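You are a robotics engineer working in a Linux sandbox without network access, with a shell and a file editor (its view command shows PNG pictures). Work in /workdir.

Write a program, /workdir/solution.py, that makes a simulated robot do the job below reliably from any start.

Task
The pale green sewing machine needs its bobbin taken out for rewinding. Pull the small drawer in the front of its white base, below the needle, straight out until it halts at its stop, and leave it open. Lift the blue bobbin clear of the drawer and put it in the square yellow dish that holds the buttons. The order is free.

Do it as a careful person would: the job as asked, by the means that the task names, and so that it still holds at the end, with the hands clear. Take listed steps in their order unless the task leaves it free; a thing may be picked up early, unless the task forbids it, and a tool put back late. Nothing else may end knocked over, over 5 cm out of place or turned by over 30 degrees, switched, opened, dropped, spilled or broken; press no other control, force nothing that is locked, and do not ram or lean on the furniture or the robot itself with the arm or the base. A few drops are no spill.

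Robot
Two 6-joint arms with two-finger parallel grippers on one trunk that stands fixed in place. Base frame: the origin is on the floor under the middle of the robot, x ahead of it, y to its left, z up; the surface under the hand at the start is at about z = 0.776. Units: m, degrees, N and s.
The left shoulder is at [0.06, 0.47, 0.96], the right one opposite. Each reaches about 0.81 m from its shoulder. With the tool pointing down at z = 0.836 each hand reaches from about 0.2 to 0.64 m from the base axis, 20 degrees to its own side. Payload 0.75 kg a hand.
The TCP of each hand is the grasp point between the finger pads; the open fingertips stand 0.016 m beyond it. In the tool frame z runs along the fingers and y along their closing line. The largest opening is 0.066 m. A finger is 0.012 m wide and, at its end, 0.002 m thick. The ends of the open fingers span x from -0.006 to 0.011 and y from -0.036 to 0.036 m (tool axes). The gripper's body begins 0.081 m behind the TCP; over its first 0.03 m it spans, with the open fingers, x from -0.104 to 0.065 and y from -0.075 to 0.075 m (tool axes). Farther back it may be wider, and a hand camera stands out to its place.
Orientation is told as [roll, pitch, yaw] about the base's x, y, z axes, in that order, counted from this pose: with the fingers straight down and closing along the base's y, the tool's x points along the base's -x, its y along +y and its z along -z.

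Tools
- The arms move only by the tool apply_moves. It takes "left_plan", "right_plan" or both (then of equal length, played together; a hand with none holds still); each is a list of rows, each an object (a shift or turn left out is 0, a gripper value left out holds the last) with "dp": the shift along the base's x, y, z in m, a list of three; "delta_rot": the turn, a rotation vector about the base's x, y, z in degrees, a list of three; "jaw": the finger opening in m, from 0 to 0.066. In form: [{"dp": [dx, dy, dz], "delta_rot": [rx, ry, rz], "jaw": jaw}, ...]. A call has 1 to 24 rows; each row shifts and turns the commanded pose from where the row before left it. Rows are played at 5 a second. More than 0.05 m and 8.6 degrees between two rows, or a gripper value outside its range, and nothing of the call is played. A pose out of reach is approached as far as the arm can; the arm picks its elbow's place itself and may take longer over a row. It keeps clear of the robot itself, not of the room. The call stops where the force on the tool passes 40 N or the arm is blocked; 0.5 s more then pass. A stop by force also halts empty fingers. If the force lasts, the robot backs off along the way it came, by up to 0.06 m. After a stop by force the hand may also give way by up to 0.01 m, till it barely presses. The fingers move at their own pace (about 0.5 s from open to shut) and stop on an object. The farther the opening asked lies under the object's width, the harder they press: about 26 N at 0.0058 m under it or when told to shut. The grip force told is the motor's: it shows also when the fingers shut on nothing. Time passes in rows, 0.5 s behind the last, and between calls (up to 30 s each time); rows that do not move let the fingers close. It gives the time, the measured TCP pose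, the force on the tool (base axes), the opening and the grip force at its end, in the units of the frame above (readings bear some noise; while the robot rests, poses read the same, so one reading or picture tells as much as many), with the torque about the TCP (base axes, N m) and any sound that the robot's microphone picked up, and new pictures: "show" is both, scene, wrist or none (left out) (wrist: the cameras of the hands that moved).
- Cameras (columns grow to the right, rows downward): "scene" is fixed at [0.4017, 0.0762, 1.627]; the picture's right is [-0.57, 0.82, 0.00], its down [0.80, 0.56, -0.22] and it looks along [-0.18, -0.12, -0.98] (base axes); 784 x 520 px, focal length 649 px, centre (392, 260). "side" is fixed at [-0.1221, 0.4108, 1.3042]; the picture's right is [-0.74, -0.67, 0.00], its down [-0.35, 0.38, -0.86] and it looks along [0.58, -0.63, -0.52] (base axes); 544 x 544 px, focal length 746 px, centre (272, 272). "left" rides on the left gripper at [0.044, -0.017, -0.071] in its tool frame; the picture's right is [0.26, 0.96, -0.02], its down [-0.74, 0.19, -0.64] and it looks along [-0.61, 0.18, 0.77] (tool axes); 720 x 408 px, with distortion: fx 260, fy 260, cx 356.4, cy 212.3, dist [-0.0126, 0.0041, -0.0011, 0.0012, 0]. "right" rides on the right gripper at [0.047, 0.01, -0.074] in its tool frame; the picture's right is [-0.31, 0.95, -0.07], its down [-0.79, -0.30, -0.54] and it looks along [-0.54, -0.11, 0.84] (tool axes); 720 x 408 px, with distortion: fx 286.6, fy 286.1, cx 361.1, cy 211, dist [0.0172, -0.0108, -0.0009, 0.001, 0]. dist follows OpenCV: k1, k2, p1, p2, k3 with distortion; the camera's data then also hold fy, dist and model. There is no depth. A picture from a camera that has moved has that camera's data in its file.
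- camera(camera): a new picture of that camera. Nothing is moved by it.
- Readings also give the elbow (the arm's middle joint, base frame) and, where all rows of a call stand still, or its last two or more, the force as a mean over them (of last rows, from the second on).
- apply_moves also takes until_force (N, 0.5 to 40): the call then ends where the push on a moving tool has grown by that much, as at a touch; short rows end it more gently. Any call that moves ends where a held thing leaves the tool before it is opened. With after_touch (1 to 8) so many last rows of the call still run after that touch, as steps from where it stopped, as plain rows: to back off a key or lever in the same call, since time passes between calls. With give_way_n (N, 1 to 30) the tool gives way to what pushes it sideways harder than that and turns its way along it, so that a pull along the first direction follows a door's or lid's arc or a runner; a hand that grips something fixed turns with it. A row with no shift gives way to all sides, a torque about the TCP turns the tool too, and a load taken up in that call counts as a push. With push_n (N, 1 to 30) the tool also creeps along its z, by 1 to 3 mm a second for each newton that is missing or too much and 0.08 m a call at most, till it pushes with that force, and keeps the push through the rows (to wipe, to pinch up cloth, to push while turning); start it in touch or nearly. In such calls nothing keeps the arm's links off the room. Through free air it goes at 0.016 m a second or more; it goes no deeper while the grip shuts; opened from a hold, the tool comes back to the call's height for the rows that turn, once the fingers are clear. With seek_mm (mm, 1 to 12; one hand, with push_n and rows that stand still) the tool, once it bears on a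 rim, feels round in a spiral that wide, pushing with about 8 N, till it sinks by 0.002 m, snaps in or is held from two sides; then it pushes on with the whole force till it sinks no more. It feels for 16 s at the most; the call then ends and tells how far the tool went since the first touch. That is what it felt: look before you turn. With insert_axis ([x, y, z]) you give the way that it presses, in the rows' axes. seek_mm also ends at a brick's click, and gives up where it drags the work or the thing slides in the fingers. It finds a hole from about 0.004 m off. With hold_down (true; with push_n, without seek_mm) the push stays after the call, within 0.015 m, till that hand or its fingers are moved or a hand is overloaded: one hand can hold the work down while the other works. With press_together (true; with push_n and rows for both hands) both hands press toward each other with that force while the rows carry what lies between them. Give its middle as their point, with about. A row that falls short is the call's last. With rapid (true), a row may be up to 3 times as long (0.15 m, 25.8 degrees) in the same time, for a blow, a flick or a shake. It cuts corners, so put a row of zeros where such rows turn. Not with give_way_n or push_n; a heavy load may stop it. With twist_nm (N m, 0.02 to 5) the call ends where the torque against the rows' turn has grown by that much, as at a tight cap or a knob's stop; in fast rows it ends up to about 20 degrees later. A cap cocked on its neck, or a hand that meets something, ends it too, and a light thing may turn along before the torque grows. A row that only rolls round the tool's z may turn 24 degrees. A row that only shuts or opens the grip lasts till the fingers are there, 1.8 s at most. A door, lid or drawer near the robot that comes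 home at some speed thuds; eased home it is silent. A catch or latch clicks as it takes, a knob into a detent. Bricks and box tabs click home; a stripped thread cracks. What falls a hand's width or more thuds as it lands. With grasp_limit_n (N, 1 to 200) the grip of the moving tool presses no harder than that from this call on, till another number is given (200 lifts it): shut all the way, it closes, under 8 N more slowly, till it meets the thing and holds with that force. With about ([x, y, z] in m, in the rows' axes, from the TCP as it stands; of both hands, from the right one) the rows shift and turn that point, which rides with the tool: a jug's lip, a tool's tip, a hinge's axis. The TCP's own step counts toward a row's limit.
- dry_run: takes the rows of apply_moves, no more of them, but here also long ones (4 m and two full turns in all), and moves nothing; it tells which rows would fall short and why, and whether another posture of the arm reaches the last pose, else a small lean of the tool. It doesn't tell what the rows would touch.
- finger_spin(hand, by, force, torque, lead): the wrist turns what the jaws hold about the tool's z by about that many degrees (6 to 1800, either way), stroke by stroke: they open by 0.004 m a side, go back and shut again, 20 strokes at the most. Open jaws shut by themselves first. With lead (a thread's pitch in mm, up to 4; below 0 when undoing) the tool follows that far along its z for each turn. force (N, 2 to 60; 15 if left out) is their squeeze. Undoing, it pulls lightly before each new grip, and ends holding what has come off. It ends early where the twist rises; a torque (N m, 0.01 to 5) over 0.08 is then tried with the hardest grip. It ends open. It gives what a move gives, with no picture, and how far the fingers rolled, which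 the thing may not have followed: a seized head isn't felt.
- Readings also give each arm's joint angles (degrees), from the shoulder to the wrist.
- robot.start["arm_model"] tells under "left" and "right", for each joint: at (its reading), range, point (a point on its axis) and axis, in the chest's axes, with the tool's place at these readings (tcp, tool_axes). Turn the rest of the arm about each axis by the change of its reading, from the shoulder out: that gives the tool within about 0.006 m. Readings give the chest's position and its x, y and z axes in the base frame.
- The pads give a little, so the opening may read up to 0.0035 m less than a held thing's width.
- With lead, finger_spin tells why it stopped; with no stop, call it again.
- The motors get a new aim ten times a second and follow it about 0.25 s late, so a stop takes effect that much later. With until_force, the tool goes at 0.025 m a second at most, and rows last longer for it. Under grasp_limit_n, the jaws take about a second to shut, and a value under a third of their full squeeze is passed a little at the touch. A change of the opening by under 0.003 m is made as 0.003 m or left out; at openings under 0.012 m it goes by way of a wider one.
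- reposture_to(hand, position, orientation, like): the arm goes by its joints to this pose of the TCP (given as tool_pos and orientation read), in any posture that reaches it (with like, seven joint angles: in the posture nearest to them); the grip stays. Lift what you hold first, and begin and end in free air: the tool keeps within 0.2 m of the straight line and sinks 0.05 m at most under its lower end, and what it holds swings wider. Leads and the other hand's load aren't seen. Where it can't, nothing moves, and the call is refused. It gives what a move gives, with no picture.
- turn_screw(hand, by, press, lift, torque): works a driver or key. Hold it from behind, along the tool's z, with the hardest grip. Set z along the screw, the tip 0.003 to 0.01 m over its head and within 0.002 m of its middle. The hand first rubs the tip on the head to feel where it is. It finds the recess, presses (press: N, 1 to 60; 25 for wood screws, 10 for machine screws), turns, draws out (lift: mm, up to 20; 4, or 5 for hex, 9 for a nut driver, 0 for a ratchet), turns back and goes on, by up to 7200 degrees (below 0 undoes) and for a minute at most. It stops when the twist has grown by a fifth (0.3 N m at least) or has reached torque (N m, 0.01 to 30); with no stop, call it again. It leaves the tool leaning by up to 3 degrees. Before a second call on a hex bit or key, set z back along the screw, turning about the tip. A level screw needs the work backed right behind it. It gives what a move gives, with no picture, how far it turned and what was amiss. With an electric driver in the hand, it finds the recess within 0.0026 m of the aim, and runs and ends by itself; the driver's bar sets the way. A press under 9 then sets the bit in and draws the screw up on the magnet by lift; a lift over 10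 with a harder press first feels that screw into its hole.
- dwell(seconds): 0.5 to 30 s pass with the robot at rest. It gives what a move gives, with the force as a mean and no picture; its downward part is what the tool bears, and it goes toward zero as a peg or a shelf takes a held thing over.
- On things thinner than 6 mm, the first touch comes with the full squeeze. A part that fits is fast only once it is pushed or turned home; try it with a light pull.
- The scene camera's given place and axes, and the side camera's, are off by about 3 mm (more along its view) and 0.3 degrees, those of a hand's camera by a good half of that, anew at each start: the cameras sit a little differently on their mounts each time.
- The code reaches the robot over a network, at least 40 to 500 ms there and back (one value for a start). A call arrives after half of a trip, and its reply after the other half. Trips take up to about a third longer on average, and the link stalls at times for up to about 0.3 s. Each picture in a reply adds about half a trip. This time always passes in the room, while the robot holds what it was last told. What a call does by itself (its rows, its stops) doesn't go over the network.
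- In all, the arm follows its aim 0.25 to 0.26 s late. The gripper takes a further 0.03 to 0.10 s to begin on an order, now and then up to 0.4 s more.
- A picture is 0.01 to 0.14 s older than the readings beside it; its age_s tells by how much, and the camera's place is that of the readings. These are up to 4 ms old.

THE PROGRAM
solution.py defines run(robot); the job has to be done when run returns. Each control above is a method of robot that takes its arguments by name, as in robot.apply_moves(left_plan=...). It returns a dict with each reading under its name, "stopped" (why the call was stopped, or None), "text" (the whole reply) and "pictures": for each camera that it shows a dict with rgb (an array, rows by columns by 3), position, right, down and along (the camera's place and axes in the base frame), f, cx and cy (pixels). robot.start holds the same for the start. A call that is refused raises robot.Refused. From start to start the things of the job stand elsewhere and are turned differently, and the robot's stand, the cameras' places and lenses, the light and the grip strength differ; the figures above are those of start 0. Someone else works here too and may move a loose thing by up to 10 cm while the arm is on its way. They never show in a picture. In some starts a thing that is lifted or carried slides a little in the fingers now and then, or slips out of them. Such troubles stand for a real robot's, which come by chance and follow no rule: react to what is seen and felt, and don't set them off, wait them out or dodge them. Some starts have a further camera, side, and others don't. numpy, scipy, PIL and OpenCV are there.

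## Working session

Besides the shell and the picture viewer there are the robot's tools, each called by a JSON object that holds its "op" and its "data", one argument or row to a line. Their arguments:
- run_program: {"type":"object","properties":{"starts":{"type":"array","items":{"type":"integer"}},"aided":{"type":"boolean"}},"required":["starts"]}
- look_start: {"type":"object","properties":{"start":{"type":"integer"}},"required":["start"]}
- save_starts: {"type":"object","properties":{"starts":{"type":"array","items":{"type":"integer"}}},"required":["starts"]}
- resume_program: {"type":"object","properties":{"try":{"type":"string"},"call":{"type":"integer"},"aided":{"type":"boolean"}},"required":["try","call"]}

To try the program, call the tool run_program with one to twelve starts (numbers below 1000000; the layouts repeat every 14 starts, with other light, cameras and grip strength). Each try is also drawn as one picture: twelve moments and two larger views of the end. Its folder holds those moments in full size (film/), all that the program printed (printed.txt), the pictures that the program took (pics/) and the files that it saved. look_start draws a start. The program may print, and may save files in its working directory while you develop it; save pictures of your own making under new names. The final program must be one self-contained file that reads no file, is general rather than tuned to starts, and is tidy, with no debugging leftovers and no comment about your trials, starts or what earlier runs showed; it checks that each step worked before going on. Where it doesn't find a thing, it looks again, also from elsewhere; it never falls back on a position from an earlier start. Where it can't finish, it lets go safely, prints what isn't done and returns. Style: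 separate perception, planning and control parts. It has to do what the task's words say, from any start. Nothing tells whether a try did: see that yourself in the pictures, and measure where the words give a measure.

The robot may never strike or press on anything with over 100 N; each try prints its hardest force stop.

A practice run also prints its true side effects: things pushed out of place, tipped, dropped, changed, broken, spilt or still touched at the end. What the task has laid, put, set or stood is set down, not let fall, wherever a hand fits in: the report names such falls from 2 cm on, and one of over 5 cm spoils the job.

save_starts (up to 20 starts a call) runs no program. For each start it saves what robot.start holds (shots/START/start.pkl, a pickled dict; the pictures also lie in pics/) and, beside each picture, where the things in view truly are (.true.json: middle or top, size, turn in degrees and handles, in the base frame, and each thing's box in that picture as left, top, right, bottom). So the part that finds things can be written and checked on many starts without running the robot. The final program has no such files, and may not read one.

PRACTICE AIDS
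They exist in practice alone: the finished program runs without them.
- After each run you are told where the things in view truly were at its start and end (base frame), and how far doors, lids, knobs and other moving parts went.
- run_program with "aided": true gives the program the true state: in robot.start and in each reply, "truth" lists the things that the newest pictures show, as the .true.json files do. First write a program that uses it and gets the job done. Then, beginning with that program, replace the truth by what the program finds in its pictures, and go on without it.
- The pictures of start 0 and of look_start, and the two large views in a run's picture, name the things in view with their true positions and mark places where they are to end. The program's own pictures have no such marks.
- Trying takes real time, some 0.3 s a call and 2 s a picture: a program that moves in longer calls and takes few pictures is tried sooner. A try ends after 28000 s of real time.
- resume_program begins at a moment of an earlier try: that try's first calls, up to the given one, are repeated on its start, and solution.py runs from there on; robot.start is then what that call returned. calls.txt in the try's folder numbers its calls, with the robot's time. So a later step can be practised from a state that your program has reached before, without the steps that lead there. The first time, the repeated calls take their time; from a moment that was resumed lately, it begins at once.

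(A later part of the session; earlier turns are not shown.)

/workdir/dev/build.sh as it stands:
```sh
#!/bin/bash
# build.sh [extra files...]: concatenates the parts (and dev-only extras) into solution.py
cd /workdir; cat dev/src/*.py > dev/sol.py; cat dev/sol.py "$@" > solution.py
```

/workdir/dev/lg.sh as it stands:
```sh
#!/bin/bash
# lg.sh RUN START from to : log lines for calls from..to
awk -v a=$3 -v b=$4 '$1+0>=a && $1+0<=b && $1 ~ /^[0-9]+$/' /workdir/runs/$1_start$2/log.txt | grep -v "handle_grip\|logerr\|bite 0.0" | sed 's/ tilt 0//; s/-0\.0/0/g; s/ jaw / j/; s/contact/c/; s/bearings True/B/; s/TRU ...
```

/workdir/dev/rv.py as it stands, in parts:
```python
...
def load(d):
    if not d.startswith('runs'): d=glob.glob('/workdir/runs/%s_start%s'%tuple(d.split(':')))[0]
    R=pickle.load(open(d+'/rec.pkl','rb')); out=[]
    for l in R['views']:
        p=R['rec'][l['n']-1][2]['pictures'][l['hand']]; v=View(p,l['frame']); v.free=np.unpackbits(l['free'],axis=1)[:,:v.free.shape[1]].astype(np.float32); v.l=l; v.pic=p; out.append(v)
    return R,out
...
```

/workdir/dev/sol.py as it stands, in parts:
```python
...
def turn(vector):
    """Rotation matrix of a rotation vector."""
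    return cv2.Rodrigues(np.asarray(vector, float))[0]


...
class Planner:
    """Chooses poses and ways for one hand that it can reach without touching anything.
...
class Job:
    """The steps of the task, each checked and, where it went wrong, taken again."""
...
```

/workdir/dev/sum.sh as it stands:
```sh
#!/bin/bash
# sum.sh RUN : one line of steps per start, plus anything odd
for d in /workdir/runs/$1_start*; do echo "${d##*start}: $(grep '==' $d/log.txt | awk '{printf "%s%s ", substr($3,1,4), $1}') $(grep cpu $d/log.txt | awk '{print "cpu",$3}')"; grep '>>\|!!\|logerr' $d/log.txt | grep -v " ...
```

{"op": "run_program", "data": {
  "starts": [105,109,7,101],
  "aided": true
}}

```text
start 105: the program ran to its end; ended at 396 s after 172 calls; force stops 0; side effects: none; picture: runs/016_start105/film.png
truly, at the start (base frame, m): sewing machine bobbin drawer middle [0.496, 0.08, 0.8], slid to 0.0 (shut 0.0, open 0.055); fitted bobbin middle [0.509, 0.07, 0.801], turned -39.0 degrees; button saucer top [0.41, -0.177, 0.784], turned 6.0 degrees; sewing button middle [0.384, -0.155, 0.786], turned 6.0 degrees; sewing machine needle bar middle [0.567, 0.085, 0.897], slid to -0.0 (shut 0.0, open 0.012); sewing machine presser foot middle [0.584, 0.129, 0.897], slid to 0.0 (shut 0.0, open 0.012); sewing machine start button middle [0.531, -0.163, 0.88], slid to -0.0 (shut 0.0, open 0.003); sewing button middle [0.388, -0.202, 0.786], turned 6.0 degrees; button saucer middle [0.41, -0.177, 0.791], turned 6.0 degrees; sewing button middle [0.431, -0.152, 0.786], turned 6.0 degrees; sewing machine power switch middle [0.528, -0.218, 0.877], turned to -0.0 degrees (shut 0.0, open 36.0); denim patch middle [0.446, 0.315, 0.782], its own corners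 [[0.529, 0.257, 0.783], [0.503, 0.392, 0.782], [0.367, 0.371, 0.782], [0.393, 0.236, 0.783]], 100% lying open; sewing button middle [0.436, -0.199, 0.786], turned 6.0 degrees; sewing machine bobbin winder middle [0.602, -0.172, 1.058], slid to 0.0 (shut 0.0, open 0.02); sewing machine middle [0.581, -0.039, 0.922], turned -86.0 degrees; sewing machine hand wheel middle [0.601, -0.257, 0.99], turned to 0.0 degrees (shut 0.0, open 360.0)
truly, at the end (base frame, m): sewing machine bobbin drawer middle [0.441, 0.077, 0.8], slid to 0.055 (shut 0.0, open 0.055); fitted bobbin middle [0.409, -0.176, 0.79], turned -111.0 degrees; button saucer top [0.411, -0.176, 0.784], turned 6.0 degrees; thread spool middle [0.448, -0.359, 0.804], turned 94.0 degrees; denim patch middle [0.446, 0.315, 0.782], its own corners [[0.529, 0.257, 0.783], [0.503, 0.392, 0.782], [0.367, 0.371, 0.782], [0.393, 0.236, 0.783]], 100% lying open; empty bobbin middle [0.473, -0.417, 0.786], turned 94.0 degrees; handkerchief middle [0.462, 0.527, 0.781], its own corners [[0.562, 0.423, 0.782], [0.567, 0.62, 0.781], [0.369, 0.626, 0.783], [0.364, 0.429, 0.783]], 100% lying open; sewing machine hand wheel middle [0.601, -0.257, 0.99], turned to 0.0 degrees (shut 0.0, open 360.0); sewing machine power switch middle [0.528, -0.218, 0.877], turned to -0.0 degrees (shut 0.0, open 36.0); sewing button middle [0.389, -0.201, 0.786], turned 6.0 degrees; sewing button middle [0.437, -0.199, 0.786], turned 6.0 degrees; sewing machine presser foot middle [0.584, 0.129, 0.897], slid to 0.0 (shut 0.0, open 0.012); button saucer middle [0.411, -0.176, 0.791], turned 6.0 degrees; sewing button middle [0.386, -0.154, 0.786], turned 6.0 degrees; sewing machine start button middle [0.531, -0.163, 0.88], slid to -0.0 (shut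 0.0, open 0.003); sewing machine needle bar middle [0.567, 0.085, 0.897], slid to -0.0 (shut 0.0, open 0.012)
truly, parts that move: sewing machine bobbin drawer slides from 0 (shut) to 55 (open) mm: 0 at the start, 0 to 55 on the way, 55 at the end; sewing machine needle bar slides from 0 (shut) to 12 (open) mm: -0 at the start, -0 to -0 on the way, -0 at the end; sewing machine presser foot slides from 0 (shut) to 12 (open) mm: 0 at the start, 0 to 0 on the way, 0 at the end; sewing machine start button slides from 0 (shut) to 3 (open) mm: -0 at the start, -0 to -0 on the way, -0 at the end; sewing machine power switch turns from 0 (shut) to 36 (open) degrees: -0 at the start, -0 to -0 on the way, -0 at the end; sewing machine bobbin winder slides from 0 (shut) to 20 (open) mm: 0 at the start, 0 to 0 on the way, 0 at the end; sewing machine hand wheel turns from 0 (shut) to 360 (open) degrees: 0 at the start, 0 to 0 on the way, 0 at the end
Setback: the bobbin was lost from sight
Done: the drawer is open to its stop and the bobbin lies in the dish.

start 109: the program ran to its end; ended at 166 s after 72 calls; force stops 0; side effects: none; picture: runs/016_start109/film.png
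truly, at the start (base frame, m): sewing machine bobbin drawer middle [0.462, 0.1, 0.803], slid to 0.0 (shut 0.0, open 0.055); fitted bobbin middle [0.463, 0.106, 0.804], turned -84.0 degrees; button saucer top [0.345, -0.064, 0.786], turned 111.0 degrees; sewing machine start button middle [0.486, -0.145, 0.883], slid to -0.0 (shut 0.0, open 0.003); sewing machine bobbin winder middle [0.557, -0.158, 1.061], slid to 0.0 (shut 0.0, open 0.02); sewing machine power switch middle [0.48, -0.2, 0.88], turned to -0.0 degrees (shut 0.0, open 36.0); sewing button middle [0.329, -0.097, 0.789], turned 111.0 degrees; sewing machine middle [0.541, -0.023, 0.925], turned -89.0 degrees; sewing button middle [0.377, -0.08, 0.789], turned 111.0 degrees; button saucer middle [0.345, -0.064, 0.793], turned 111.0 degrees; sewing button middle [0.313, -0.049, 0.789], turned 111.0 degrees; sewing machine hand wheel middle [0.552, -0.242, 0.993], turned to 0.0 degrees (shut 0.0, open 360.0); sewing button middle [0.361, -0.031, 0.789], turned 111.0 degrees; sewing machine needle bar middle [0.533, 0.101, 0.9], slid to -0.0 (shut 0.0, open 0.012); sewing machine presser foot middle [0.553, 0.144, 0.9], slid to 0.0 (shut 0.0, open 0.012); thread spool middle [0.394, -0.337, 0.797], turned 91.0 degrees
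truly, at the end (base frame, m): sewing machine bobbin drawer middle [0.407, 0.098, 0.803], slid to 0.055 (shut 0.0, open 0.055); fitted bobbin middle [0.346, -0.065, 0.793], turned -138.0 degrees; button saucer top [0.345, -0.065, 0.786], turned 111.0 degrees; thread spool middle [0.394, -0.337, 0.797], turned 91.0 degrees; empty bobbin middle [0.416, -0.397, 0.789], turned 91.0 degrees; denim patch middle [0.423, 0.336, 0.785], its own corners [[0.503, 0.274, 0.786], [0.483, 0.411, 0.785], [0.347, 0.396, 0.785], [0.366, 0.26, 0.786]], 100% lying open; sewing machine hand wheel middle [0.552, -0.242, 0.993], turned to 0.0 degrees (shut 0.0, open 360.0); sewing machine power switch middle [0.48, -0.2, 0.88], turned to -0.0 degrees (shut 0.0, open 36.0); handkerchief middle [0.449, 0.547, 0.784], its own corners [[0.544, 0.439, 0.786], [0.558, 0.636, 0.784], [0.36, 0.651, 0.786], [0.346, 0.454, 0.786]], 100% lying open; sewing machine presser foot middle [0.553, 0.144, 0.9], slid to 0.0 (shut 0.0, open 0.012); sewing machine bobbin winder middle [0.557, -0.158, 1.061], slid to 0.0 (shut 0.0, open 0.02); sewing machine start button middle [0.486, -0.145, 0.883], slid to -0.0 (shut 0.0, open 0.003); water distiller start button middle [0.43, -0.761, 0.886], slid to -0.0 (shut 0.0, open 0.003); sewing machine needle bar middle [0.533, 0.101, 0.9], slid to -0.0 (shut 0.0, open 0.012); sewing button middle [0.33, -0.098, 0.789], turned 111.0 degrees; sewing button middle [0.378, -0.081, 0.789], turned 111.0 degrees
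truly, parts that move: sewing machine bobbin drawer slides from 0 (shut) to 55 (open) mm: 0 at the start, 0 to 55 on the way, 55 at the end; sewing machine start button slides from 0 (shut) to 3 (open) mm: -0 at the start, -0 to -0 on the way, -0 at the end; sewing machine bobbin winder slides from 0 (shut) to 20 (open) mm: 0 at the start, 0 to 0 on the way, 0 at the end; sewing machine power switch turns from 0 (shut) to 36 (open) degrees: -0 at the start, -0 to -0 on the way, -0 at the end; sewing machine hand wheel turns from 0 (shut) to 360 (open) degrees: 0 at the start, 0 to 0 on the way, 0 at the end; sewing machine needle bar slides from 0 (shut) to 12 (open) mm: -0 at the start, -0 to -0 on the way, -0 at the end; sewing machine presser foot slides from 0 (shut) to 12 (open) mm: 0 at the start, 0 to 0 on the way, 0 at the end; water distiller start button slides from 0 (shut) to 3 (open) mm: -0 at the start, -0 to -0 on the way, -0 at the end
Done: the drawer is open to its stop and the bobbin lies in the dish.

start 7: the program ran to its end; ended at 240 s after 108 calls; force stops 0; side effects: none; picture: runs/016_start7/film.png
truly, at the start (base frame, m): sewing machine bobbin drawer middle [0.496, 0.08, 0.8], slid to 0.0 (shut 0.0, open 0.055); fitted bobbin middle [0.509, 0.07, 0.801], turned -39.0 degrees; button saucer top [0.41, -0.177, 0.784], turned 6.0 degrees; sewing button middle [0.384, -0.155, 0.786], turned 6.0 degrees; sewing button middle [0.388, -0.202, 0.786], turned 6.0 degrees; button saucer middle [0.41, -0.177, 0.791], turned 6.0 degrees; sewing button middle [0.431, -0.152, 0.786], turned 6.0 degrees; sewing machine start button middle [0.531, -0.163, 0.88], slid to -0.0 (shut 0.0, open 0.003); sewing button middle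 [0.436, -0.199, 0.786], turned 6.0 degrees; sewing machine power switch middle [0.528, -0.218, 0.877], turned to -0.0 degrees (shut 0.0, open 36.0); sewing machine bobbin winder middle [0.602, -0.172, 1.058], slid to 0.0 (shut 0.0, open 0.02); sewing machine middle [0.581, -0.039, 0.922], turned -86.0 degrees; sewing machine hand wheel middle [0.601, -0.257, 0.99], turned to 0.0 degrees (shut 0.0, open 360.0); thread spool middle [0.448, -0.359, 0.804], turned 94.0 degrees; sewing machine needle bar middle [0.567, 0.085, 0.897], slid to -0.0 (shut 0.0, open 0.012); sewing machine presser foot middle [0.584, 0.129, 0.897], slid to 0.0 (shut 0.0, open 0.012)
truly, at the end (base frame, m): sewing machine bobbin drawer middle [0.441, 0.077, 0.8], slid to 0.055 (shut 0.0, open 0.055); fitted bobbin middle [0.417, -0.181, 0.79], turned -52.0 degrees; button saucer top [0.412, -0.176, 0.784], turned 6.0 degrees; thread spool middle [0.448, -0.359, 0.804], turned 94.0 degrees; denim patch middle [0.446, 0.315, 0.782], its own corners [[0.529, 0.257, 0.783], [0.503, 0.392, 0.782], [0.367, 0.371, 0.782], [0.393, 0.236, 0.783]], 100% lying open; empty bobbin middle [0.473, -0.417, 0.786], turned 94.0 degrees; sewing machine hand wheel middle [0.601, -0.257, 0.99], turned to 0.0 degrees (shut 0.0, open 360.0); sewing machine power switch middle [0.528, -0.218, 0.877], turned to -0.0 degrees (shut 0.0, open 36.0); sewing button middle [0.389, -0.201, 0.786], turned 6.0 degrees; sewing button middle [0.437, -0.198, 0.786], turned 6.0 degrees; button saucer middle [0.412, -0.176, 0.791], turned 6.0 degrees; sewing machine presser foot middle [0.584, 0.129, 0.897], slid to 0.0 (shut 0.0, open 0.012); sewing button middle [0.386, -0.154, 0.786], turned 6.0 degrees; sewing machine start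 button middle [0.531, -0.163, 0.88], slid to -0.0 (shut 0.0, open 0.003); sewing machine needle bar middle [0.567, 0.085, 0.897], slid to -0.0 (shut 0.0, open 0.012); sewing machine bobbin winder middle [0.602, -0.172, 1.058], slid to 0.0 (shut 0.0, open 0.02)
truly, parts that move: sewing machine bobbin drawer slides from 0 (shut) to 55 (open) mm: 0 at the start, 0 to 55 on the way, 55 at the end; sewing machine start button slides from 0 (shut) to 3 (open) mm: -0 at the start, -0 to -0 on the way, -0 at the end; sewing machine power switch turns from 0 (shut) to 36 (open) degrees: -0 at the start, -0 to -0 on the way, -0 at the end; sewing machine bobbin winder slides from 0 (shut) to 20 (open) mm: 0 at the start, 0 to 0 on the way, 0 at the end; sewing machine hand wheel turns from 0 (shut) to 360 (open) degrees: 0 at the start, 0 to 0 on the way, 0 at the end; sewing machine needle bar slides from 0 (shut) to 12 (open) mm: -0 at the start, -0 to -0 on the way, -0 at the end; sewing machine presser foot slides from 0 (shut) to 12 (open) mm: 0 at the start, 0 to 0 on the way, 0 at the end
Setback: stopped in row 4 (right hand): the held thing left the tool; the commanded pose is now the measured one
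Done: the drawer is open to its stop and the bobbin lies in the dish.

start 101: the program ran to its end; ended at 233 s after 100 calls; force stops 0; side effects: none; picture: runs/016_start101/film.png
truly, at the start (base frame, m): sewing machine bobbin drawer middle [0.549, 0.527, 0.807], slid to 0.0 (shut 0.0, open 0.055); button saucer top [0.455, 0.433, 0.79], turned -2.0 degrees; distilled water jug middle [0.497, -0.394, 0.941], turned 107.0 degrees; water distiller start button middle [0.449, -0.329, 0.89], slid to -0.0 (shut 0.0, open 0.003); sewing button middle [0.431, 0.46, 0.793], turned -2.0 degrees; sewing button middle [0.429, 0.41, 0.793], turned -2.0 degrees; button saucer middle [0.455, 0.433, 0.797], turned -2.0 degrees; sewing button middle [0.48, 0.456, 0.793], turned -2.0 degrees; sewing button middle [0.479, 0.406, 0.793], turned -2.0 degrees; water distiller middle [0.597, -0.422, 0.982], turned -93.0 degrees; distiller boiler pot middle [0.67, -0.426, 1.012], turned 87.0 degrees; water distiller condenser lid middle [0.669, -0.426, 1.116], turned to -0.0 degrees (shut 0.0, open 95.0); sewing machine start button middle [0.554, 0.282, 0.887], slid to -0.0 (shut 0.0, open 0.003); sewing machine needle bar middle [0.62, 0.523, 0.904], slid to -0.0 (shut 0.0, open 0.012); sewing machine middle [0.619, 0.398, 0.929], turned -93.0 degrees; towel warmer start button middle [0.463, -0.763, 0.947], slid to -0.0 (shut 0.0, open 0.003)
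truly, at the end (base frame, m): sewing machine bobbin drawer middle [0.494, 0.53, 0.807], slid to 0.055 (shut 0.0, open 0.055); fitted bobbin middle [0.456, 0.432, 0.797], turned 159.0 degrees; button saucer top [0.456, 0.433, 0.79], turned -2.0 degrees; water distiller start button middle [0.449, -0.329, 0.89], slid to -0.0 (shut 0.0, open 0.003); distilled water jug middle [0.497, -0.394, 0.941], turned 107.0 degrees; denim patch middle [0.529, 0.766, 0.789], its own corners [[0.604, 0.698, 0.79], [0.595, 0.836, 0.789], [0.458, 0.831, 0.789], [0.467, 0.695, 0.79]], 100% lying open; empty bobbin middle [0.464, 0.036, 0.793], turned 87.0 degrees; thread spool middle [0.447, 0.097, 0.801], turned 166.0 degrees; handkerchief middle [0.572, 0.974, 0.788], its own corners [[0.658, 0.859, 0.79], [0.688, 1.054, 0.788], [0.492, 1.084, 0.79], [0.462, 0.89, 0.79]], 100% lying open; sewing button middle [0.432, 0.46, 0.793], turned -2.0 degrees
truly, parts that move: sewing machine bobbin drawer slides from 0 (shut) to 55 (open) mm: 0 at the start, 0 to 55 on the way, 55 at the end; water distiller start button slides from 0 (shut) to 3 (open) mm: -0 at the start, -0 to -0 on the way, -0 at the end; water distiller condenser lid turns from 0 (shut) to 95 (open) degrees: -0 at the start, -0 to -0 on the way, -0 at the end; sewing machine start button slides from 0 (shut) to 3 (open) mm: -0 at the start, -0 to -0 on the way, -0 at the end; sewing machine needle bar slides from 0 (shut) to 12 (open) mm: -0 at the start, -0 to -0 on the way, -0 at the end; towel warmer start button slides from 0 (shut) to 3 (open) mm: -0 at the start, -0 to -0 on the way, -0 at the end; towel warmer lid turns from 0 (shut) to 92 (open) degrees: -0 at the start, -0 to -0 on the way, -0 at the end;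 sewing machine presser foot slides from 0 (shut) to 12 (open) mm: 0 at the start, 0 to 0 on the way, 0 at the end
Done: the drawer is open to its stop and the bobbin lies in the dish.
```

```bash
cd /workdir && dev/sum.sh 016; dev/lg.sh 016 105 75 172 | grep -v "creep\|urge" | cut -c1-125
```

```text
101: surv0 open8 find30 fetc31 fetc58 deli79 fetc93 fini95  cpu 31
105: surv0 open8 fetc34 fetc59 deli81 fetc94 fetc113 deli153 fetc165 fini167  cpu 68
109 >> Setback: the bobbin was lost from sight
109: surv0 open8 fetc30 deli52 fetc66 fini68  cpu 28
7: surv0 open8 fetc31 fetc67 deli86 fetc101 fini103  cpu 37
 63 !! STOPPED stopped in row 4 (right hand): the held thing left the tool; the commanded pose is now the measured one
 63 !! TEXT ['stopped in row 4 (right hand): the held thing left the tool; the commanded pose is now the measured one']
 63 >> Setback: stopped in row 4 (right hand): the held thing left the tool; the commanded pose is now the measured one
 76 descended (-20.3 -2.8 23.3) miss (-0.6 0.7 -0.2)
 77 picture T (-19.9 -2.5 21.0)
 78 shut (7,) -> 19.4 7.4 (-20.8 -2.2 23.1)
 78 bite 9.6
 79 shut () -> 18.8 23.8 (-20.8 -2.1 23.1)
 80 go l (-20.8 -2.1 37.1) h-7 p30 r0 miss (-0.3 -0.6 -1.1) j18.8 c
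 81 go l (-20.8 -2.1 47.9) h-7 p30 r0 miss (-0.5 0 -0.2) j18.8 
 81 == deliver_bobbin
 82 go l (-36.3 -52.1 47.6) h-7 p30 r-0 miss (0 0.4 -1.1) j18.8 
 84 go l (-60.3 -168.1 47.9) h-60 p30 r0 miss (3.0 -1.3 0.1) j18.8 
 85 go l (-60.3 -168.1 14.9) h-60 p30 r0 miss (0.0 -0.6 1.3) j18.8 c
 93 open_by (0.007,) -> 25.9 0.2 (-59.4 -168.6 6.7)
 94 go l (-59.4 -168.6 57.4) h-60 p30 r0 miss (0.6 1.3 -4.9) j25.9 c
 94 == fetch_bobbin
 95 go l (-100.1 -118.6 78.7) h-60 p10 r0 miss (-0.6 0.3 -0.4) j65.8 
 96 picture T (-56.3 -170.4 6.0)
 96 bearings False q 0.47 ext 55.0 T 55.0 jump (0.0 0.0 0.0) (0.0 0.0 0.0)
 96 dish ('(-90.8 -249.4 -1.0)', '(-91.8 -249.4 2.5)', 'c0.45') T (-84.7 -250.7 11.0)
 96 bobbin (-61.3 -165.9 5.8) up c0.98 T (-56.3 -170.4 6.0)
 96 bobbin_grip L h-38 p40 r0 j38.2 merit -11.4
 96 bobbin_grip R h-8 p10 r0 j32.2 merit -0.7
100 go r (-109.8 -33.9 113.1) h-30 p-30 r30 miss (-1.4 -0.6 -0.6) j66.0 
101 picture T (-56.3 -170.4 6.0)
101 B q 0.99 ext 55.5 T 55.0 jump (2.8 -5.1 4.1) (0.6 1.9 -2.9)
101 bobbin_grip R h-8 p10 r0 j32.2 merit -1.0
102 go r (-76.3 -115.9 77.0) h-8 p10 r0 miss (-1.2 0.1 -0.1) j32.0 
103 go r (-61.3 -165.9 52.0) h-8 p10 r0 miss (-0.5 0.0 -1.5) j32.0 
104 picture T (-22.2 -111.6 6.0)
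104 bearings False q 0.25 ext 55.5 T 55.0 jump (0.0 0.0 0.0) (0.0 0.0 0.0)
104 bobbin None T (-22.2 -111.6 6.0)
105 go r (-61.3 -165.9 31.0) h-8 p10 r0 miss (0.1 -1.3 0.3) j32.0 
106 go r (-61.3 -165.9 31.0) h-8 p10 r0 miss (-1.3 0.4 -0.9) j32.0 
107 go r (-61.3 -165.9 31.0) h-8 p10 r0 miss (-0.6 1.0 0.1) j32.0 
108 go r (-61.3 -165.9 31.0) h-8 p10 r0 miss (0.7 0.1 0.5) j32.0 
109 picture T (-22.2 -111.6 6.0)
109 bearings False q 0.03 ext 55.5 T 55.0 jump (0.0 0.0 0.0) (0.0 0.0 0.0)
109 bobbin None T (-22.2 -111.6 6.0)
109 >> Setback: the bobbin was lost from sight
111 open_by (0.007,) -> 39.0 0.1 (-61.5 -165.3 31.4)
112 go r (-61.5 -165.3 71.4) h-8 p10 r0 miss (-0.2 0.0 -1.0) j39.0 c
113 == fetch_bobbin
114 go r (-106.2 -148.6 81.9) h-15 p-0 r0 miss (-0.8 0.3 -0.8) j66.0 
115 picture T (-22.2 -111.6 6.0)
115 B q 0.95 ext 55.3 T 55.0 jump (5.8 1.7 -0.9) (0.5 -0.6 -0.5)
115 dish ('(-85.4 -253.1 -0.1)', '(-85.4 -253.1 3.4)', 'c0.66') T (-84.7 -250.7 11.0)
115 bobbin None T (-22.2 -111.6 6.0)
117 go r (-98.7 -196.1 81.9) h45 p-0 r0 miss (0.9 0.7 0.1) j66.0 
118 picture T (-22.2 -111.6 6.0)
118 bearings False q 0.20 ext 55.3 T 55.0 jump (0.0 0.0 0.0) (0.0 0.0 0.0)
118 dish ('(-85.0 -251.0 0.2)', '(-85.0 -251.0 3.7)', 'c0.55') T (-84.7 -250.7 11.0)
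118 bobbin None T (-22.2 -111.6 6.0)
119 picture T (-22.2 -111.6 6.0)
119 bobbin None T (-22.2 -111.6 6.0)
119 bobbin (-23.1 -112.5 5.8) up c1.00 T (-22.2 -111.6 6.0)
119 bobbin None T (-22.2 -111.6 6.0)
119 suspects ['(-23.1 -112.5 5.8) up c1.00'] T (-22.2 -111.6 6.0)
120 go r (-40.4 -157.4 81.9) h75 p-0 r0 miss (1.3 -1.1 -0.6) j66.0 
121 picture T (-22.2 -111.6 6.0)
121 B q 0.90 ext 55.2 T 55.0 jump (0.3 0.4 0.5) (-0.1 -0.3 0.3)
121 dish None T (-84.7 -250.7 11.0)
121 bobbin (-22.8 -112.3 5.8) up c0.97 T (-22.2 -111.6 6.0)
121 bobbin_grip L h-22 p40 r0 j38.2 merit -12.1
121 bobbin_grip R h180 p-15 r0 j38.2 merit -2.3
121 bobbin_grip R h180 p-15 r0 j38.2 merit -2.3
123 go r (-37.8 -137.3 77.2) h180 p-15 r0 miss (0.2 -0.2 -1.1) j38.0 
124 go r (-22.8 -112.3 52.2) h180 p-15 r0 miss (-0.8 0.6 0.3) j38.0 
125 picture T (-22.2 -111.6 6.0)
125 bearings False q 0.45 ext 55.2 T 55.0 jump (0.0 0.0 0.0) (0.0 0.0 0.0)
125 bobbin (-22.2 -113.7 5.8) up c1.00 T (-22.2 -111.6 6.0)
126 go r (-22.2 -113.7 31.2) h180 p-15 r0 miss (1.0 -0.2 -0.2) j38.0 
127 go r (-22.2 -113.7 31.2) h180 p-15 r0 miss (-1.3 -0.6 -1.5) j38.0 
128 go r (-22.2 -113.7 31.2) h180 p-15 r0 miss (-0.7 0.1 0.2) j38.0 
129 picture T (-22.2 -111.6 6.0)
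129 bearings False q 0.38 ext 55.2 T 55.0 jump (0.0 0.0 0.0) (0.0 0.0 0.0)
129 bobbin (-22.2 -113.7 5.8) up c0.94 T (-22.2 -111.6 6.0)
130 go r (-22.2 -113.7 19.2) h180 p-15 r0 miss (0.1 0.1 1.0) j38.0 
131 picture T (-22.2 -111.6 6.0)
131 bearings False q 0.25 ext 55.2 T 55.0 jump (0.0 0.0 0.0) (0.0 0.0 0.0)
131 bobbin (-21.8 -113.6 5.8) up c0.85 T (-22.2 -111.6 6.0)
132 go r (-21.8 -113.6 18.2) h180 p-15 r0 miss (-1.4 -1.2 -3.9) j38.0 
133 go r (-21.8 -113.6 18.2) h180 p-15 r0 miss (-0.2 0.6 -1.1) j38.0 
134 go r (-21.8 -113.6 14.2) h180 p-15 r0 miss (1.2 0.2 1.1) j38.0 c
144 picture T (-22.2 -111.6 6.0)
144 bearings False q 0.07 ext 55.2 T 55.0 jump (0.0 0.0 0.0) (0.0 0.0 0.0)
144 bobbin (-19.9 -113.9 5.8) up c0.71 T (-22.2 -111.6 6.0)
145 go r (-19.9 -113.9 14.2) h180 p-15 r0 miss (0.3 0.9 -0.3) j38.0 
146 go r (-19.9 -113.9 10.7) h180 p-15 r0 miss (-0.7 0.4 -1.7) j38.0 c
148 descended (-19.9 -113.9 7.2) miss (-1.0 -0.3 -1.1)
149 picture T (-22.2 -111.6 6.0)
150 shut (7,) -> 20.5 7.1 (-20.6 -112.8 5.9)
150 bite 11.1
151 shut () -> 19.9 25.4 (-20.6 -112.8 5.9)
152 go r (-20.6 -112.8 19.9) h-180 p-15 r0 miss (0.1 -0.4 0.4) j19.9 c
153 go r (-20.6 -112.8 45.9) h-180 p-15 r0 miss (-0.3 0.2 -0.9) j19.9 
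153 == deliver_bobbin
154 go r (-85.7 -251.0 46.0) h180 p-15 r0 miss (1.2 0.4 0.8) j19.9 
155 picture T (-87.7 -249.5 47.0) tilt 1
155 dish ('(-84.0 -252.1 -5.6)', '(-84.0 -252.1 -2.1)', 'c0.54') T (-84.7 -250.7 11.0)
156 go r (-85.2 -251.6 46.0) h180 p-15 r0 miss (0.3 -0.1 0.7) j19.9 
157 go r (-85.2 -251.6 13.2) h180 p-15 r0 miss (1.5 1.4 1.9) j19.9 c
164 open_by (0.007,) -> 26.9 0.1 (-82.3 -250.0 10.2)
165 go r (-82.3 -250.0 56.6) h-180 p-16 r-0 miss (-0.1 -0.7 -1.0) j26.9 c
165 == fetch_bobbin
166 go r (-58.5 -255.5 65.7) h180 p-10 r0 miss (-0.5 0.1 0.8) j65.9 
167 picture T (-85.7 -249.6 10.0)
167 bearings False q 0.07 ext 55.2 T 55.0 jump (0.0 0.0 0.0) (0.0 0.0 0.0)
167 dish ('(-82.6 -251.6 -5.8)', '(-82.9 -273.6 -2.3)', 'c0.83') T (-83.7 -249.7 11.0)
167 bobbin (-82.3 -251.1 9.3) up c0.79 T (-85.7 -249.6 10.0)
167 == finish
169 go r (-30.8 -18.0 82.0) h180 p-40 r-15 miss (-0.2 0.9 0.6) j65.9 
170 picture T (-85.7 -249.6 10.0)
170 B q 0.93 ext 54.7 T 55.0 jump (0.1 3.0 5.5) (2.0 0.8 0.5)
172 >> Done: the drawer is open to its stop and the bobbin lies in the dish.
172 cpu 68 [[[-0.1, -0.1, 0.2, -0.1, -0.1, 0], [-0.1, -0.2, 0.0, 0, -0.1, -0.2]], [[0, -0.1, 0.0, -0.1, -0.1, -0.1], [-0.1, -
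```

```bash
cd /workdir && cat > dev/hook_lie.py <<'EOF'

# dev only: the first delivery lays the bobbin on its rim
_grip_at=Planner.grip_at
_att=attitudes
def _grip_at2(p,bobbin,*a):
    global attitudes
    if not _ST.get('laid'): attitudes=lambda h,pi,r:_att(h,[-35,-30,30,35],r)
    try: return _grip_at(p,bobbin,*a)
    finally: attitudes=_att
Planner.grip_at=_grip_at2
_deliver=Job.deliver_bobbin
def deliver_bobbin(j):
    if not _ST.get('laid'):
        _ST['laid']=True; j.crew.hand.load.axis=turn([0,np.pi/2,0])@j.crew.hand.load.axis
    _deliver(j)
Job.deliver_bobbin=deliver_bobbin
EOF
dev/build.sh dev/rec.py dev/hook_lie.py
```

```text
(no output)
```

{"op": "run_program", "data": {
  "starts": [2,9,12],
  "aided": true
}}

```text
start 2: the program ran to its end; ended at 171 s after 77 calls; force stops 0; side effects: none; picture: runs/017_start2/film.png
truly, at the start (base frame, m): sewing machine bobbin drawer middle [0.449, 0.162, 0.81], slid to 0.0 (shut 0.0, open 0.055); fitted bobbin middle [0.455, 0.16, 0.811], turned -26.0 degrees; button saucer top [0.336, 0.06, 0.793], turned -6.0 degrees; sewing machine start button middle [0.488, -0.081, 0.89], slid to -0.0 (shut 0.0, open 0.003); sewing machine power switch middle [0.485, -0.136, 0.886], turned to -0.0 degrees (shut 0.0, open 36.0); denim patch middle [0.396, 0.396, 0.791], its own corners [[0.48, 0.339, 0.793], [0.452, 0.474, 0.792], [0.317, 0.451, 0.792], [0.344, 0.316, 0.792]], 100% lying open; sewing machine bobbin winder middle [0.559, -0.089, 1.067], slid to 0.0 (shut 0.0, open 0.02); sewing machine middle [0.536, 0.044, 0.932], turned -85.0 degrees; sewing machine presser foot middle [0.537, 0.212, 0.907], slid to 0.0 (shut 0.0, open 0.012); sewing button middle [0.357, 0.031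, 0.796], turned -6.0 degrees; sewing button middle [0.307, 0.039, 0.796], turned -6.0 degrees; sewing machine hand wheel middle [0.559, -0.174, 1.0], turned to 0.0 degrees (shut 0.0, open 360.0); button saucer middle [0.336, 0.06, 0.8], turned -6.0 degrees; sewing button middle [0.363, 0.08, 0.796], turned -6.0 degrees; sewing machine needle bar middle [0.52, 0.168, 0.907], slid to -0.0 (shut 0.0, open 0.012); sewing button middle [0.314, 0.088, 0.796], turned -6.0 degrees
truly, at the end (base frame, m): sewing machine bobbin drawer middle [0.394, 0.157, 0.81], slid to 0.055 (shut 0.0, open 0.055); fitted bobbin middle [0.331, 0.052, 0.8], turned 31.0 degrees; button saucer top [0.337, 0.058, 0.793], turned -6.0 degrees; denim patch middle [0.396, 0.396, 0.791], its own corners [[0.48, 0.339, 0.793], [0.452, 0.474, 0.792], [0.317, 0.451, 0.792], [0.344, 0.316, 0.792]], 100% lying open; thread spool middle [0.408, -0.278, 0.812], turned 95.0 degrees; empty bobbin middle [0.433, -0.336, 0.796], turned 95.0 degrees; handkerchief middle [0.41, 0.608, 0.79], its own corners [[0.511, 0.505, 0.792], [0.514, 0.703, 0.791], [0.315, 0.706, 0.792], [0.313, 0.509, 0.792]], 100% lying open; sewing machine hand wheel middle [0.559, -0.174, 1.0], turned to 0.0 degrees (shut 0.0, open 360.0); sewing machine power switch middle [0.485, -0.136, 0.887], turned to -0.0 degrees (shut 0.0, open 36.0); sewing machine presser foot middle [0.537, 0.212, 0.907], slid to 0.0 (shut 0.0, open 0.012); sewing machine needle bar middle [0.52, 0.168, 0.907], slid to -0.0 (shut 0.0, open 0.012); sewing machine start button middle [0.488, -0.081, 0.89], slid to -0.0 (shut 0.0, open 0.003); sewing machine bobbin winder middle [0.559, -0.089, 1.067], slid to 0.0 (shut 0.0, open 0.02); sewing button middle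 [0.315, 0.086, 0.796], turned -6.0 degrees; sewing button middle [0.363, 0.078, 0.796], turned -6.0 degrees
truly, parts that move: sewing machine bobbin drawer slides from 0 (shut) to 55 (open) mm: 0 at the start, 0 to 55 on the way, 55 at the end; sewing machine start button slides from 0 (shut) to 3 (open) mm: -0 at the start, -0 to -0 on the way, -0 at the end; sewing machine power switch turns from 0 (shut) to 36 (open) degrees: -0 at the start, -0 to -0 on the way, -0 at the end; sewing machine bobbin winder slides from 0 (shut) to 20 (open) mm: 0 at the start, 0 to 0 on the way, 0 at the end; sewing machine presser foot slides from 0 (shut) to 12 (open) mm: 0 at the start, 0 to 0 on the way, 0 at the end; sewing machine hand wheel turns from 0 (shut) to 360 (open) degrees: 0 at the start, 0 to 0 on the way, 0 at the end; sewing machine needle bar slides from 0 (shut) to 12 (open) mm: -0 at the start, -0 to -0 on the way, -0 at the end; water distiller start button slides from 0 (shut) to 3 (open) mm: -0 at the start, -0 to -0 on the way, -0 at the end
Done: the drawer is open to its stop and the bobbin lies in the dish.

start 9: the program ran to its end; ended at 320 s after 141 calls; force stops 0; side effects: under bobbin tipped; picture: runs/017_start9/film.png
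truly, at the start (base frame, m): sewing machine bobbin drawer middle [0.484, 0.081, 0.792], slid to 0.0 (shut 0.0, open 0.055); fitted bobbin middle [0.486, 0.08, 0.793], turned -83.0 degrees; button saucer top [0.38, -0.114, 0.776], turned -105.0 degrees; sewing machine presser foot middle [0.572, 0.131, 0.889], slid to 0.0 (shut 0.0, open 0.012); sewing machine start button middle [0.524, -0.161, 0.873], slid to -0.0 (shut 0.0, open 0.003); sewing button middle [0.347, -0.131, 0.778], turned -105.0 degrees; sewing machine bobbin winder middle [0.595, -0.17, 1.05], slid to 0.0 (shut 0.0, open 0.02); button saucer middle [0.38, -0.114, 0.782], turned -105.0 degrees; sewing button middle [0.363, -0.081, 0.778], turned -105.0 degrees; sewing button middle [0.397, -0.145, 0.778], turned -105.0 degrees; sewing machine power switch middle [0.521, -0.217, 0.869], turned to -0.0 degrees (shut 0.0, open 36.0); denim patch middle [0.43, 0.314, 0.774], its own corners [[0.513, 0.258, 0.775], [0.485, 0.393, 0.774], [0.35, 0.369, 0.774], [0.378, 0.235, 0.775]], 100% lying open; sewing button middle [0.413, -0.096, 0.778], turned -105.0 degrees; sewing machine middle [0.571, -0.036, 0.915], turned -85.0 degrees; sewing machine hand wheel middle [0.596, -0.254, 0.983], turned to 0.0 degrees (shut 0.0, open 360.0); thread spool middle [0.444, -0.359, 0.787], turned 95.0 degrees
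truly, at the end (base frame, m): sewing machine bobbin drawer middle [0.429, 0.076, 0.792], slid to 0.0549 (shut 0.0, open 0.055); fitted bobbin middle [0.382, -0.119, 0.782], turned 29.0 degrees; button saucer top [0.388, -0.114, 0.776], turned -105.0 degrees; denim patch middle [0.43, 0.314, 0.774], its own corners [[0.513, 0.258, 0.775], [0.485, 0.393, 0.774], [0.35, 0.369, 0.774], [0.378, 0.235, 0.775]], 100% lying open; thread spool middle [0.444, -0.359, 0.787], turned 95.0 degrees; empty bobbin middle [0.47, -0.417, 0.778], turned 95.0 degrees; handkerchief middle [0.442, 0.527, 0.773], its own corners [[0.544, 0.425, 0.775], [0.545, 0.622, 0.773], [0.347, 0.625, 0.775], [0.345, 0.428, 0.775]], 100% lying open; sewing machine hand wheel middle [0.596, -0.254, 0.983], turned to 0.0 degrees (shut 0.0, open 360.0); sewing machine power switch middle [0.521, -0.217, 0.869], turned to -0.0 degrees (shut 0.0, open 36.0); sewing machine presser foot middle [0.572, 0.131, 0.889], slid to 0.0 (shut 0.0, open 0.012); sewing machine start button middle [0.524, -0.161, 0.873], slid to -0.0 (shut 0.0, open 0.003); sewing machine needle bar middle [0.555, 0.087, 0.89], slid to -0.0 (shut 0.0, open 0.012); sewing machine bobbin winder middle [0.595, -0.17, 1.05], slid to 0.0 (shut 0.0, open 0.02); sewing button middle [0.354, -0.131, 0.778], turned -105.0 degrees; sewing button middle [0.404, -0.145, 0.778], turned -105.0 degrees; water distiller start button middle [0.508, -0.78, 0.876], slid to -0.0 (shut 0.0, open 0.003)
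truly, parts that move: sewing machine bobbin drawer slides from 0 (shut) to 55 (open) mm: 0 at the start, 0 to 55 on the way, 54.9 at the end; sewing machine presser foot slides from 0 (shut) to 12 (open) mm: 0 at the start, 0 to 0 on the way, 0 at the end; sewing machine start button slides from 0 (shut) to 3 (open) mm: -0 at the start, -0 to -0 on the way, -0 at the end; sewing machine bobbin winder slides from 0 (shut) to 20 (open) mm: 0 at the start, 0 to 0 on the way, 0 at the end; sewing machine power switch turns from 0 (shut) to 36 (open) degrees: -0 at the start, -0 to -0 on the way, -0 at the end; sewing machine hand wheel turns from 0 (shut) to 360 (open) degrees: 0 at the start, 0 to 0 on the way, 0 at the end; sewing machine needle bar slides from 0 (shut) to 12 (open) mm: -0 at the start, -0 to -0 on the way, -0 at the end; water distiller start button slides from 0 (shut) to 3 (open) mm: -0 at the start, -0 to -0 on the way, -0 at the end
Done: the drawer is open to its stop and the bobbin lies in the dish.

start 12: the program ran to its end; ended at 159 s after 74 calls; force stops 0; side effects: none; picture: runs/017_start12/film.png
truly, at the start (base frame, m): sewing machine bobbin drawer middle [0.512, -0.062, 0.798], slid to 0.0 (shut 0.0, open 0.055); button saucer top [0.409, -0.21, 0.781], turned 159.0 degrees; sewing machine bobbin winder middle [0.614, -0.317, 1.055], slid to 0.0 (shut 0.0, open 0.02); sewing machine hand wheel middle [0.612, -0.401, 0.988], turned to 0.0 degrees (shut 0.0, open 360.0); sewing machine power switch middle [0.539, -0.361, 0.874], turned to -0.0 degrees (shut 0.0, open 36.0); sewing machine start button middle [0.544, -0.306, 0.878], slid to -0.0 (shut 0.0, open 0.003); denim patch middle [0.467,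 0.173, 0.779], its own corners [[0.548, 0.113, 0.781], [0.525, 0.249, 0.78], [0.389, 0.23, 0.78], [0.412, 0.095, 0.78]], 100% lying open; sewing machine middle [0.595, -0.183, 0.92], turned -87.0 degrees; sewing button middle [0.423, -0.244, 0.783], turned 159.0 degrees; sewing button middle [0.377, -0.224, 0.783], turned 159.0 degrees; sewing machine presser foot middle [0.602, -0.016, 0.895], slid to 0.0 (shut 0.0, open 0.012); button saucer middle [0.409, -0.21, 0.787], turned 159.0 degrees; sewing machine needle bar middle [0.584, -0.059, 0.895], slid to -0.0 (shut 0.0, open 0.012); sewing button middle [0.442, -0.197, 0.783], turned 159.0 degrees; sewing button middle [0.395, -0.176, 0.783], turned 159.0 degrees; thread spool middle [0.457, -0.501, 0.791], turned 67.0 degrees
truly, at the end (base frame, m): sewing machine bobbin drawer middle [0.458, -0.065, 0.798], slid to 0.055 (shut 0.0, open 0.055); fitted bobbin middle [0.404, -0.199, 0.787], turned -22.0 degrees; button saucer top [0.41, -0.209, 0.781], turned 160.0 degrees; thread spool middle [0.457, -0.501, 0.791], turned 67.0 degrees; denim patch middle [0.467, 0.173, 0.779], its own corners [[0.548, 0.113, 0.781], [0.525, 0.249, 0.78], [0.389, 0.23, 0.78], [0.412, 0.095, 0.78]], 100% lying open; empty bobbin middle [0.48, -0.56, 0.784], turned 93.0 degrees; handkerchief middle [0.487, 0.384, 0.778], its own corners [[0.585, 0.279, 0.78], [0.594, 0.476, 0.779], [0.396, 0.486, 0.78], [0.387, 0.289, 0.78]], 100% lying open; sewing machine power switch middle [0.539, -0.361, 0.874], turned to -0.0 degrees (shut 0.0, open 36.0); sewing machine start button middle [0.544, -0.306, 0.878], slid to -0.0 (shut 0.0, open 0.003); sewing machine presser foot middle [0.602, -0.016, 0.895], slid to 0.0 (shut 0.0, open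 0.012); sewing machine bobbin winder middle [0.614, -0.317, 1.055], slid to 0.0 (shut 0.0, open 0.02); sewing machine needle bar middle [0.584, -0.059, 0.895], slid to -0.0 (shut 0.0, open 0.012)
truly, parts that move: sewing machine bobbin drawer slides from 0 (shut) to 55 (open) mm: 0 at the start, 0 to 55 on the way, 55 at the end; sewing machine bobbin winder slides from 0 (shut) to 20 (open) mm: 0 at the start, 0 to 0 on the way, 0 at the end; sewing machine hand wheel turns from 0 (shut) to 360 (open) degrees: 0 at the start, 0 to 0 on the way, 0 at the end; sewing machine power switch turns from 0 (shut) to 36 (open) degrees: -0 at the start, -0 to -0 on the way, -0 at the end; sewing machine start button slides from 0 (shut) to 3 (open) mm: -0 at the start, -0 to -0 on the way, -0 at the end; sewing machine presser foot slides from 0 (shut) to 12 (open) mm: 0 at the start, 0 to 0 on the way, 0 at the end; sewing machine needle bar slides from 0 (shut) to 12 (open) mm: -0 at the start, -0 to -0 on the way, -0 at the end; water distiller start button slides from 0 (shut) to 3 (open) mm: -0 at the start, -0 to -0 on the way, -0 at the end
Done: the drawer is open to its stop and the bobbin lies in the dish.
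```

```bash
cd /workdir && dev/sum.sh 017; for s in 2 12; do dev/lg.sh 017 $s 52 75 | grep "picture\|bobbin (" ; done; dev/lg.sh 017 9 52 141 | grep -v "creep\|urge\|bearings\|bobbin_grip L" | cut -c1-125
```

```text
12: surv0 open8 fetc33 deli53 fetc67 fini69  cpu 26
2: surv0 open8 fetc31 deli56 fetc71 fini73  cpu 27
9: surv0 open8 fetc29 fetc54 deli74 fetc88 deli119 fetc134 fini136  cpu 37
116 !! MOVED button saucer [0.381, -0.114, 0.782] [0.391, -0.112, 0.782]
 52 picture T (-31.4 -2.7 21.0)
 60 picture T (-107.9 -91.8 49.0) tilt 50
 73 picture T (-108.5 -99.8 10.0)
 73 bobbin (-109.5 -100.1 9.3) up c0.74 T (-108.5 -99.8 10.0)
 75 picture T (-108.5 -99.8 10.0)
 57 picture T (-95.9 -148.0 46.0) tilt 53
 69 picture T (-97.0 -130.9 9.0)
 69 bobbin (-97.2 -124.9 9.3) up c0.88 T (-97.0 -130.9 9.0)
 71 picture T (-97.0 -130.9 9.0)
 53 open_by (0.007,) -> 26.0 0.0 (-20.3 -1.7 31.2)
 54 go l (-20.3 -1.7 57.4) h-0 p30 r-0 miss (-0.2 -0.2 -0.9) j26.0 c
 54 == fetch_bobbin
 55 go l (-49.8 -7.2 75.5) h21 p12 r-11 miss (1.1 0.5 0.7) j66.0 
 56 go l (-49.2 -12.5 78.5) h45 p-10 r-15 miss (-0.2 0.4 0.1) j66.0 
 57 picture T (-21.3 -1.5 20.0)
 57 B q 1.00 ext 54.6 T 54.9 jump (-3.3 -1.7 -0.7) (0 0.5 -0.6)
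 57 bobbin (-20.9 -1.4 21.0) up c0.92 T (-21.3 -1.5 20.0)
 57 bobbin_grip R h15 p30 r4 j26.2 merit -8.3
 58 go l (-51.8 -7.6 73.1) h21 p11 r-11 miss (-1.3 0.1 -2.3) j27.2 
 59 go l (-20.9 -1.4 68.3) h-0 p30 r0 miss (-0.1 0.0 -0.7) j27.2 
 60 picture T (-21.3 -1.5 20.0)
 60 B q 1.00 ext 54.9 T 54.9 jump (2.4 2.3 1.4) (0.1 -0.4 0.6)
 60 bobbin (-21.5 -1.7 21.0) up c1.00 T (-21.3 -1.5 20.0)
 61 go l (-21.5 -1.7 47.3) h-0 p30 r0 miss (-0.3 0.1 0) j27.2 
 62 picture T (-21.3 -1.5 20.0)
 62 B q 0.88 ext 55.0 T 54.9 jump (0.2 0.3 0.3) (0.0 -0.1 0.1)
 62 bobbin (-21.9 -1.5 21.0) up c1.00 T (-21.3 -1.5 20.0)
 63 go l (-21.9 -1.5 35.3) h-0 p30 r0 miss (-0.9 0.8 -0.1) j27.2 
 64 go l (-21.9 -1.5 35.3) h-0 p30 r0 miss (-1.0 0.5 -0.9) j27.2 
 65 go l (-21.9 -1.5 35.3) h-0 p30 r0 miss (-0.2 -0.9 -1.0) j27.2 
 66 go l (-21.9 -1.5 35.3) h-0 p30 r0 miss (-0.3 -0.7 -1.0) j27.2 
 67 picture T (-21.3 -1.5 20.0)
 67 B q 0.90 ext 55.2 T 54.9 jump (-0.1 0.1 -0.1) (0 0 -0.1)
 67 bobbin (-22.2 -1.7 21.0) up c0.47 T (-21.3 -1.5 20.0)
 68 go l (-22.1 -1.7 26.8) h-0 p30 r0 miss (0.3 -0.9 0.1) j27.2 c
 69 descended (-22.1 -1.7 23.3) miss (0 0.2 0.2)
 70 picture T (-21.3 -1.5 20.0)
 71 shut (7,) -> 19.2 8.5 (-21.9 -2.7 23.8)
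 71 bite 8.9
 72 shut () -> 18.6 24.9 (-21.9 -2.7 23.8)
 73 go l (-21.9 -2.7 37.8) h0 p30 r-0 miss (-0.5 0.3 -1.6) j18.6 c
 74 go l (-21.9 -2.7 48.6) h0 p30 r-0 miss (-0.6 0.5 -1.3) j18.6 
 74 == deliver_bobbin
 75 go l (-37.5 -52.2 47.3) h0 p30 r-0 miss (0.0 0.9 -0.9) j18.6 
 77 go l (-104.7 -179.2 50.3) h90 p-35 r-4 miss (-0.3 1.3 -3.3) j18.6 
 78 picture T (-108.9 -181.6 45.0) tilt 65
 78 dish ('(-98.2 -184.0 -0.2)', '(-98.2 -184.0 3.3)', 'c0.58') T (-102.2 -185.2 9.0)
 79 go l (-100.8 -180.5 50.3) h90 p-35 r-4 miss (-0.4 -0.2 -1.8) j18.6 
 80 go l (-100.8 -180.5 20.9) h90 p-35 r-4 miss (0 -0.3 1.1) j18.6 c
 87 open_by (0.007,) -> 25.6 0.0 (-100.2 -181.4 17.5)
 88 go l (-100.2 -181.4 58.2) h90 p-35 r-4 miss (-0.3 0.5 -2.5) j25.6 c
 88 == fetch_bobbin
 89 go l (-92.3 -180.0 70.9) h90 p-40 r0 miss (-0.5 -0.5 -0.8) j65.6 
 90 picture T (-103.8 -180.1 13.0) tilt 90
 90 dish ('(-96.1 -184.5 -0.6)', '(-102.8 -201.2 2.9)', 'c0.76') T (-101.3 -186.3 9.0)
 90 bobbin (-99.1 -178.1 13.1) (0.0 1.0 0.0) c0.75 T (-103.8 -180.1 13.0) tilt 90
 90 bobbin_grip R h-80 p-20 r0 j38.2 merit -2.1
 91 go l (-92.8 -180.5 72.2) h90 p-40 r0 miss (0.3 -0.1 -0.8) j65.6 c
 95 go r (-121.5 -32.2 111.4) h0 p-10 r30 miss (-0.6 -1.1 -0.4) j66.0 
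 96 picture T (-103.8 -180.1 13.0) tilt 90
 96 B q 1.00 ext 54.3 T 54.9 jump (4.6 0.5 6.7) (2.9 2.7 -2.6)
 96 bobbin_grip R h-80 p-20 r0 j38.2 merit -2.2
 98 go r (-99.1 -178.1 55.9) h-80 p-20 r0 miss (0.1 -1.7 -0.9) j38.0 
 99 picture T (-103.8 -180.1 13.0) tilt 90
 99 bobbin (-105.7 -180.1 13.1) (0 1.0 0.0) c0.75 T (-103.8 -180.1 13.0) tilt 90
100 go r (-105.7 -180.1 34.9) h-80 p-20 r0 miss (-0.3 0.7 0.9) j38.0 
101 picture T (-103.8 -180.1 13.0) tilt 90
101 bobbin (-106.1 -180.2 13.1) (0.0 1.0 0.0) c0.75 T (-103.8 -180.1 13.0) tilt 90
102 go r (-106.1 -180.2 22.9) h-80 p-20 r0 miss (0.7 -0.8 0.4) j38.0 
103 go r (-106.1 -180.2 22.9) h-80 p-20 r0 miss (0.5 0.1 0.8) j38.0 
104 picture T (-103.8 -180.1 13.0) tilt 90
104 bobbin (-106.2 -180.5 13.1) (0.0 1.0 0.0) c0.75 T (-103.8 -180.1 13.0) tilt 90
105 go r (-106.2 -180.5 21.9) h-80 p-20 r0 miss (0.4 0.7 1.3) j38.0 
106 go r (-106.2 -180.5 21.9) h-80 p-20 r0 miss (-0.3 0.3 0.0) j38.0 
107 go r (-106.2 -180.5 17.9) h-80 p-20 r0 miss (0.2 0.1 -0.1) j38.0 c
114 picture T (-102.7 -179.2 13.0) tilt 90
114 bobbin (-105.3 -179.7 13.1) (0 1.0 0.0) c0.75 T (-102.7 -179.2 13.0) tilt 90
115 picture T (-102.7 -179.2 13.0) tilt 90
116 !! MOVED button saucer [0.381, -0.114, 0.782] [0.391, -0.112, 0.782]
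116 shut (7,) -> 19.0 7.8 (-104.2 -179.5 11.1)
116 bite 10.4
117 shut () -> 18.4 25.8 (-104.2 -179.5 11.1)
118 go r (-104.2 -179.5 25.1) h-81 p-21 r0 miss (0.1 0.4 0.6) j18.4 c
119 go r (-104.2 -179.5 47.6) h-81 p-21 r0 miss (1.1 -0.5 -1.1) j18.4 
119 == deliver_bobbin
121 go r (-102.5 -202.7 49.3) h-80 p30 r0 miss (0 0.2 -0.3) j18.4 
122 picture T (-101.6 -201.3 55.0) tilt 140
122 dish ('(-95.3 -184.7 -4.4)', '(-95.3 -184.7 -0.9)', 'c0.44') T (-91.1 -184.2 9.0)
123 go r (-97.7 -193.0 48.9) h-70 p40 r-0 miss (0.4 -0.1 -0.9) j18.4 
124 go r (-97.7 -193.0 16.5) h-70 p40 r-0 miss (-0.1 -0.2 -0.4) j18.4 c
133 open_by (0.007,) -> 25.6 0.7 (-97.6 -193.6 7.3)
134 go r (-97.6 -193.6 57.6) h-70 p40 r0 miss (-0.1 0.6 1.4) j25.6 c
134 == fetch_bobbin
135 go r (-96.5 -148.0 61.3) h-75 p-0 r0 miss (-0.1 -0.1 0.6) j65.6 
136 picture T (-100.7 -190.4 9.0) tilt 180
136 dish ('(-95.9 -185.2 -3.2)', '(-89.0 -168.5 0.3)', 'c0.74') T (-94.2 -185.9 9.0)
136 bobbin (-101.0 -188.5 9.3) up c0.85 T (-100.7 -190.4 9.0) tilt 180
136 == finish
137 go r (-50.2 8.2 80.6) h-75 p-20 r30 miss (-1.1 -0.9 -1.8) j65.6 
138 picture T (-100.7 -190.4 9.0) tilt 180
138 B q 1.00 ext 54.7 T 54.9 jump (-0.5 1.3 2.2) (0.1 0.4 -0.5)
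139 go r (-51.8 8.6 88.1) h-75 p-20 r29 miss (-0.6 0.9 0.8) j65.6 c
141 >> Done: the drawer is open to its stop and the bobbin lies in the dish.
141 cpu 37 [[[0, -0.1, -0.3, 0.2, 0, -0.2], [-0.1, 0.1, -0.2, 0.2, 0.2, -0.2]], [[0.0, -0.1, -0.1, -0.2, 0, 0.1], [0.0, 0.1, 
```

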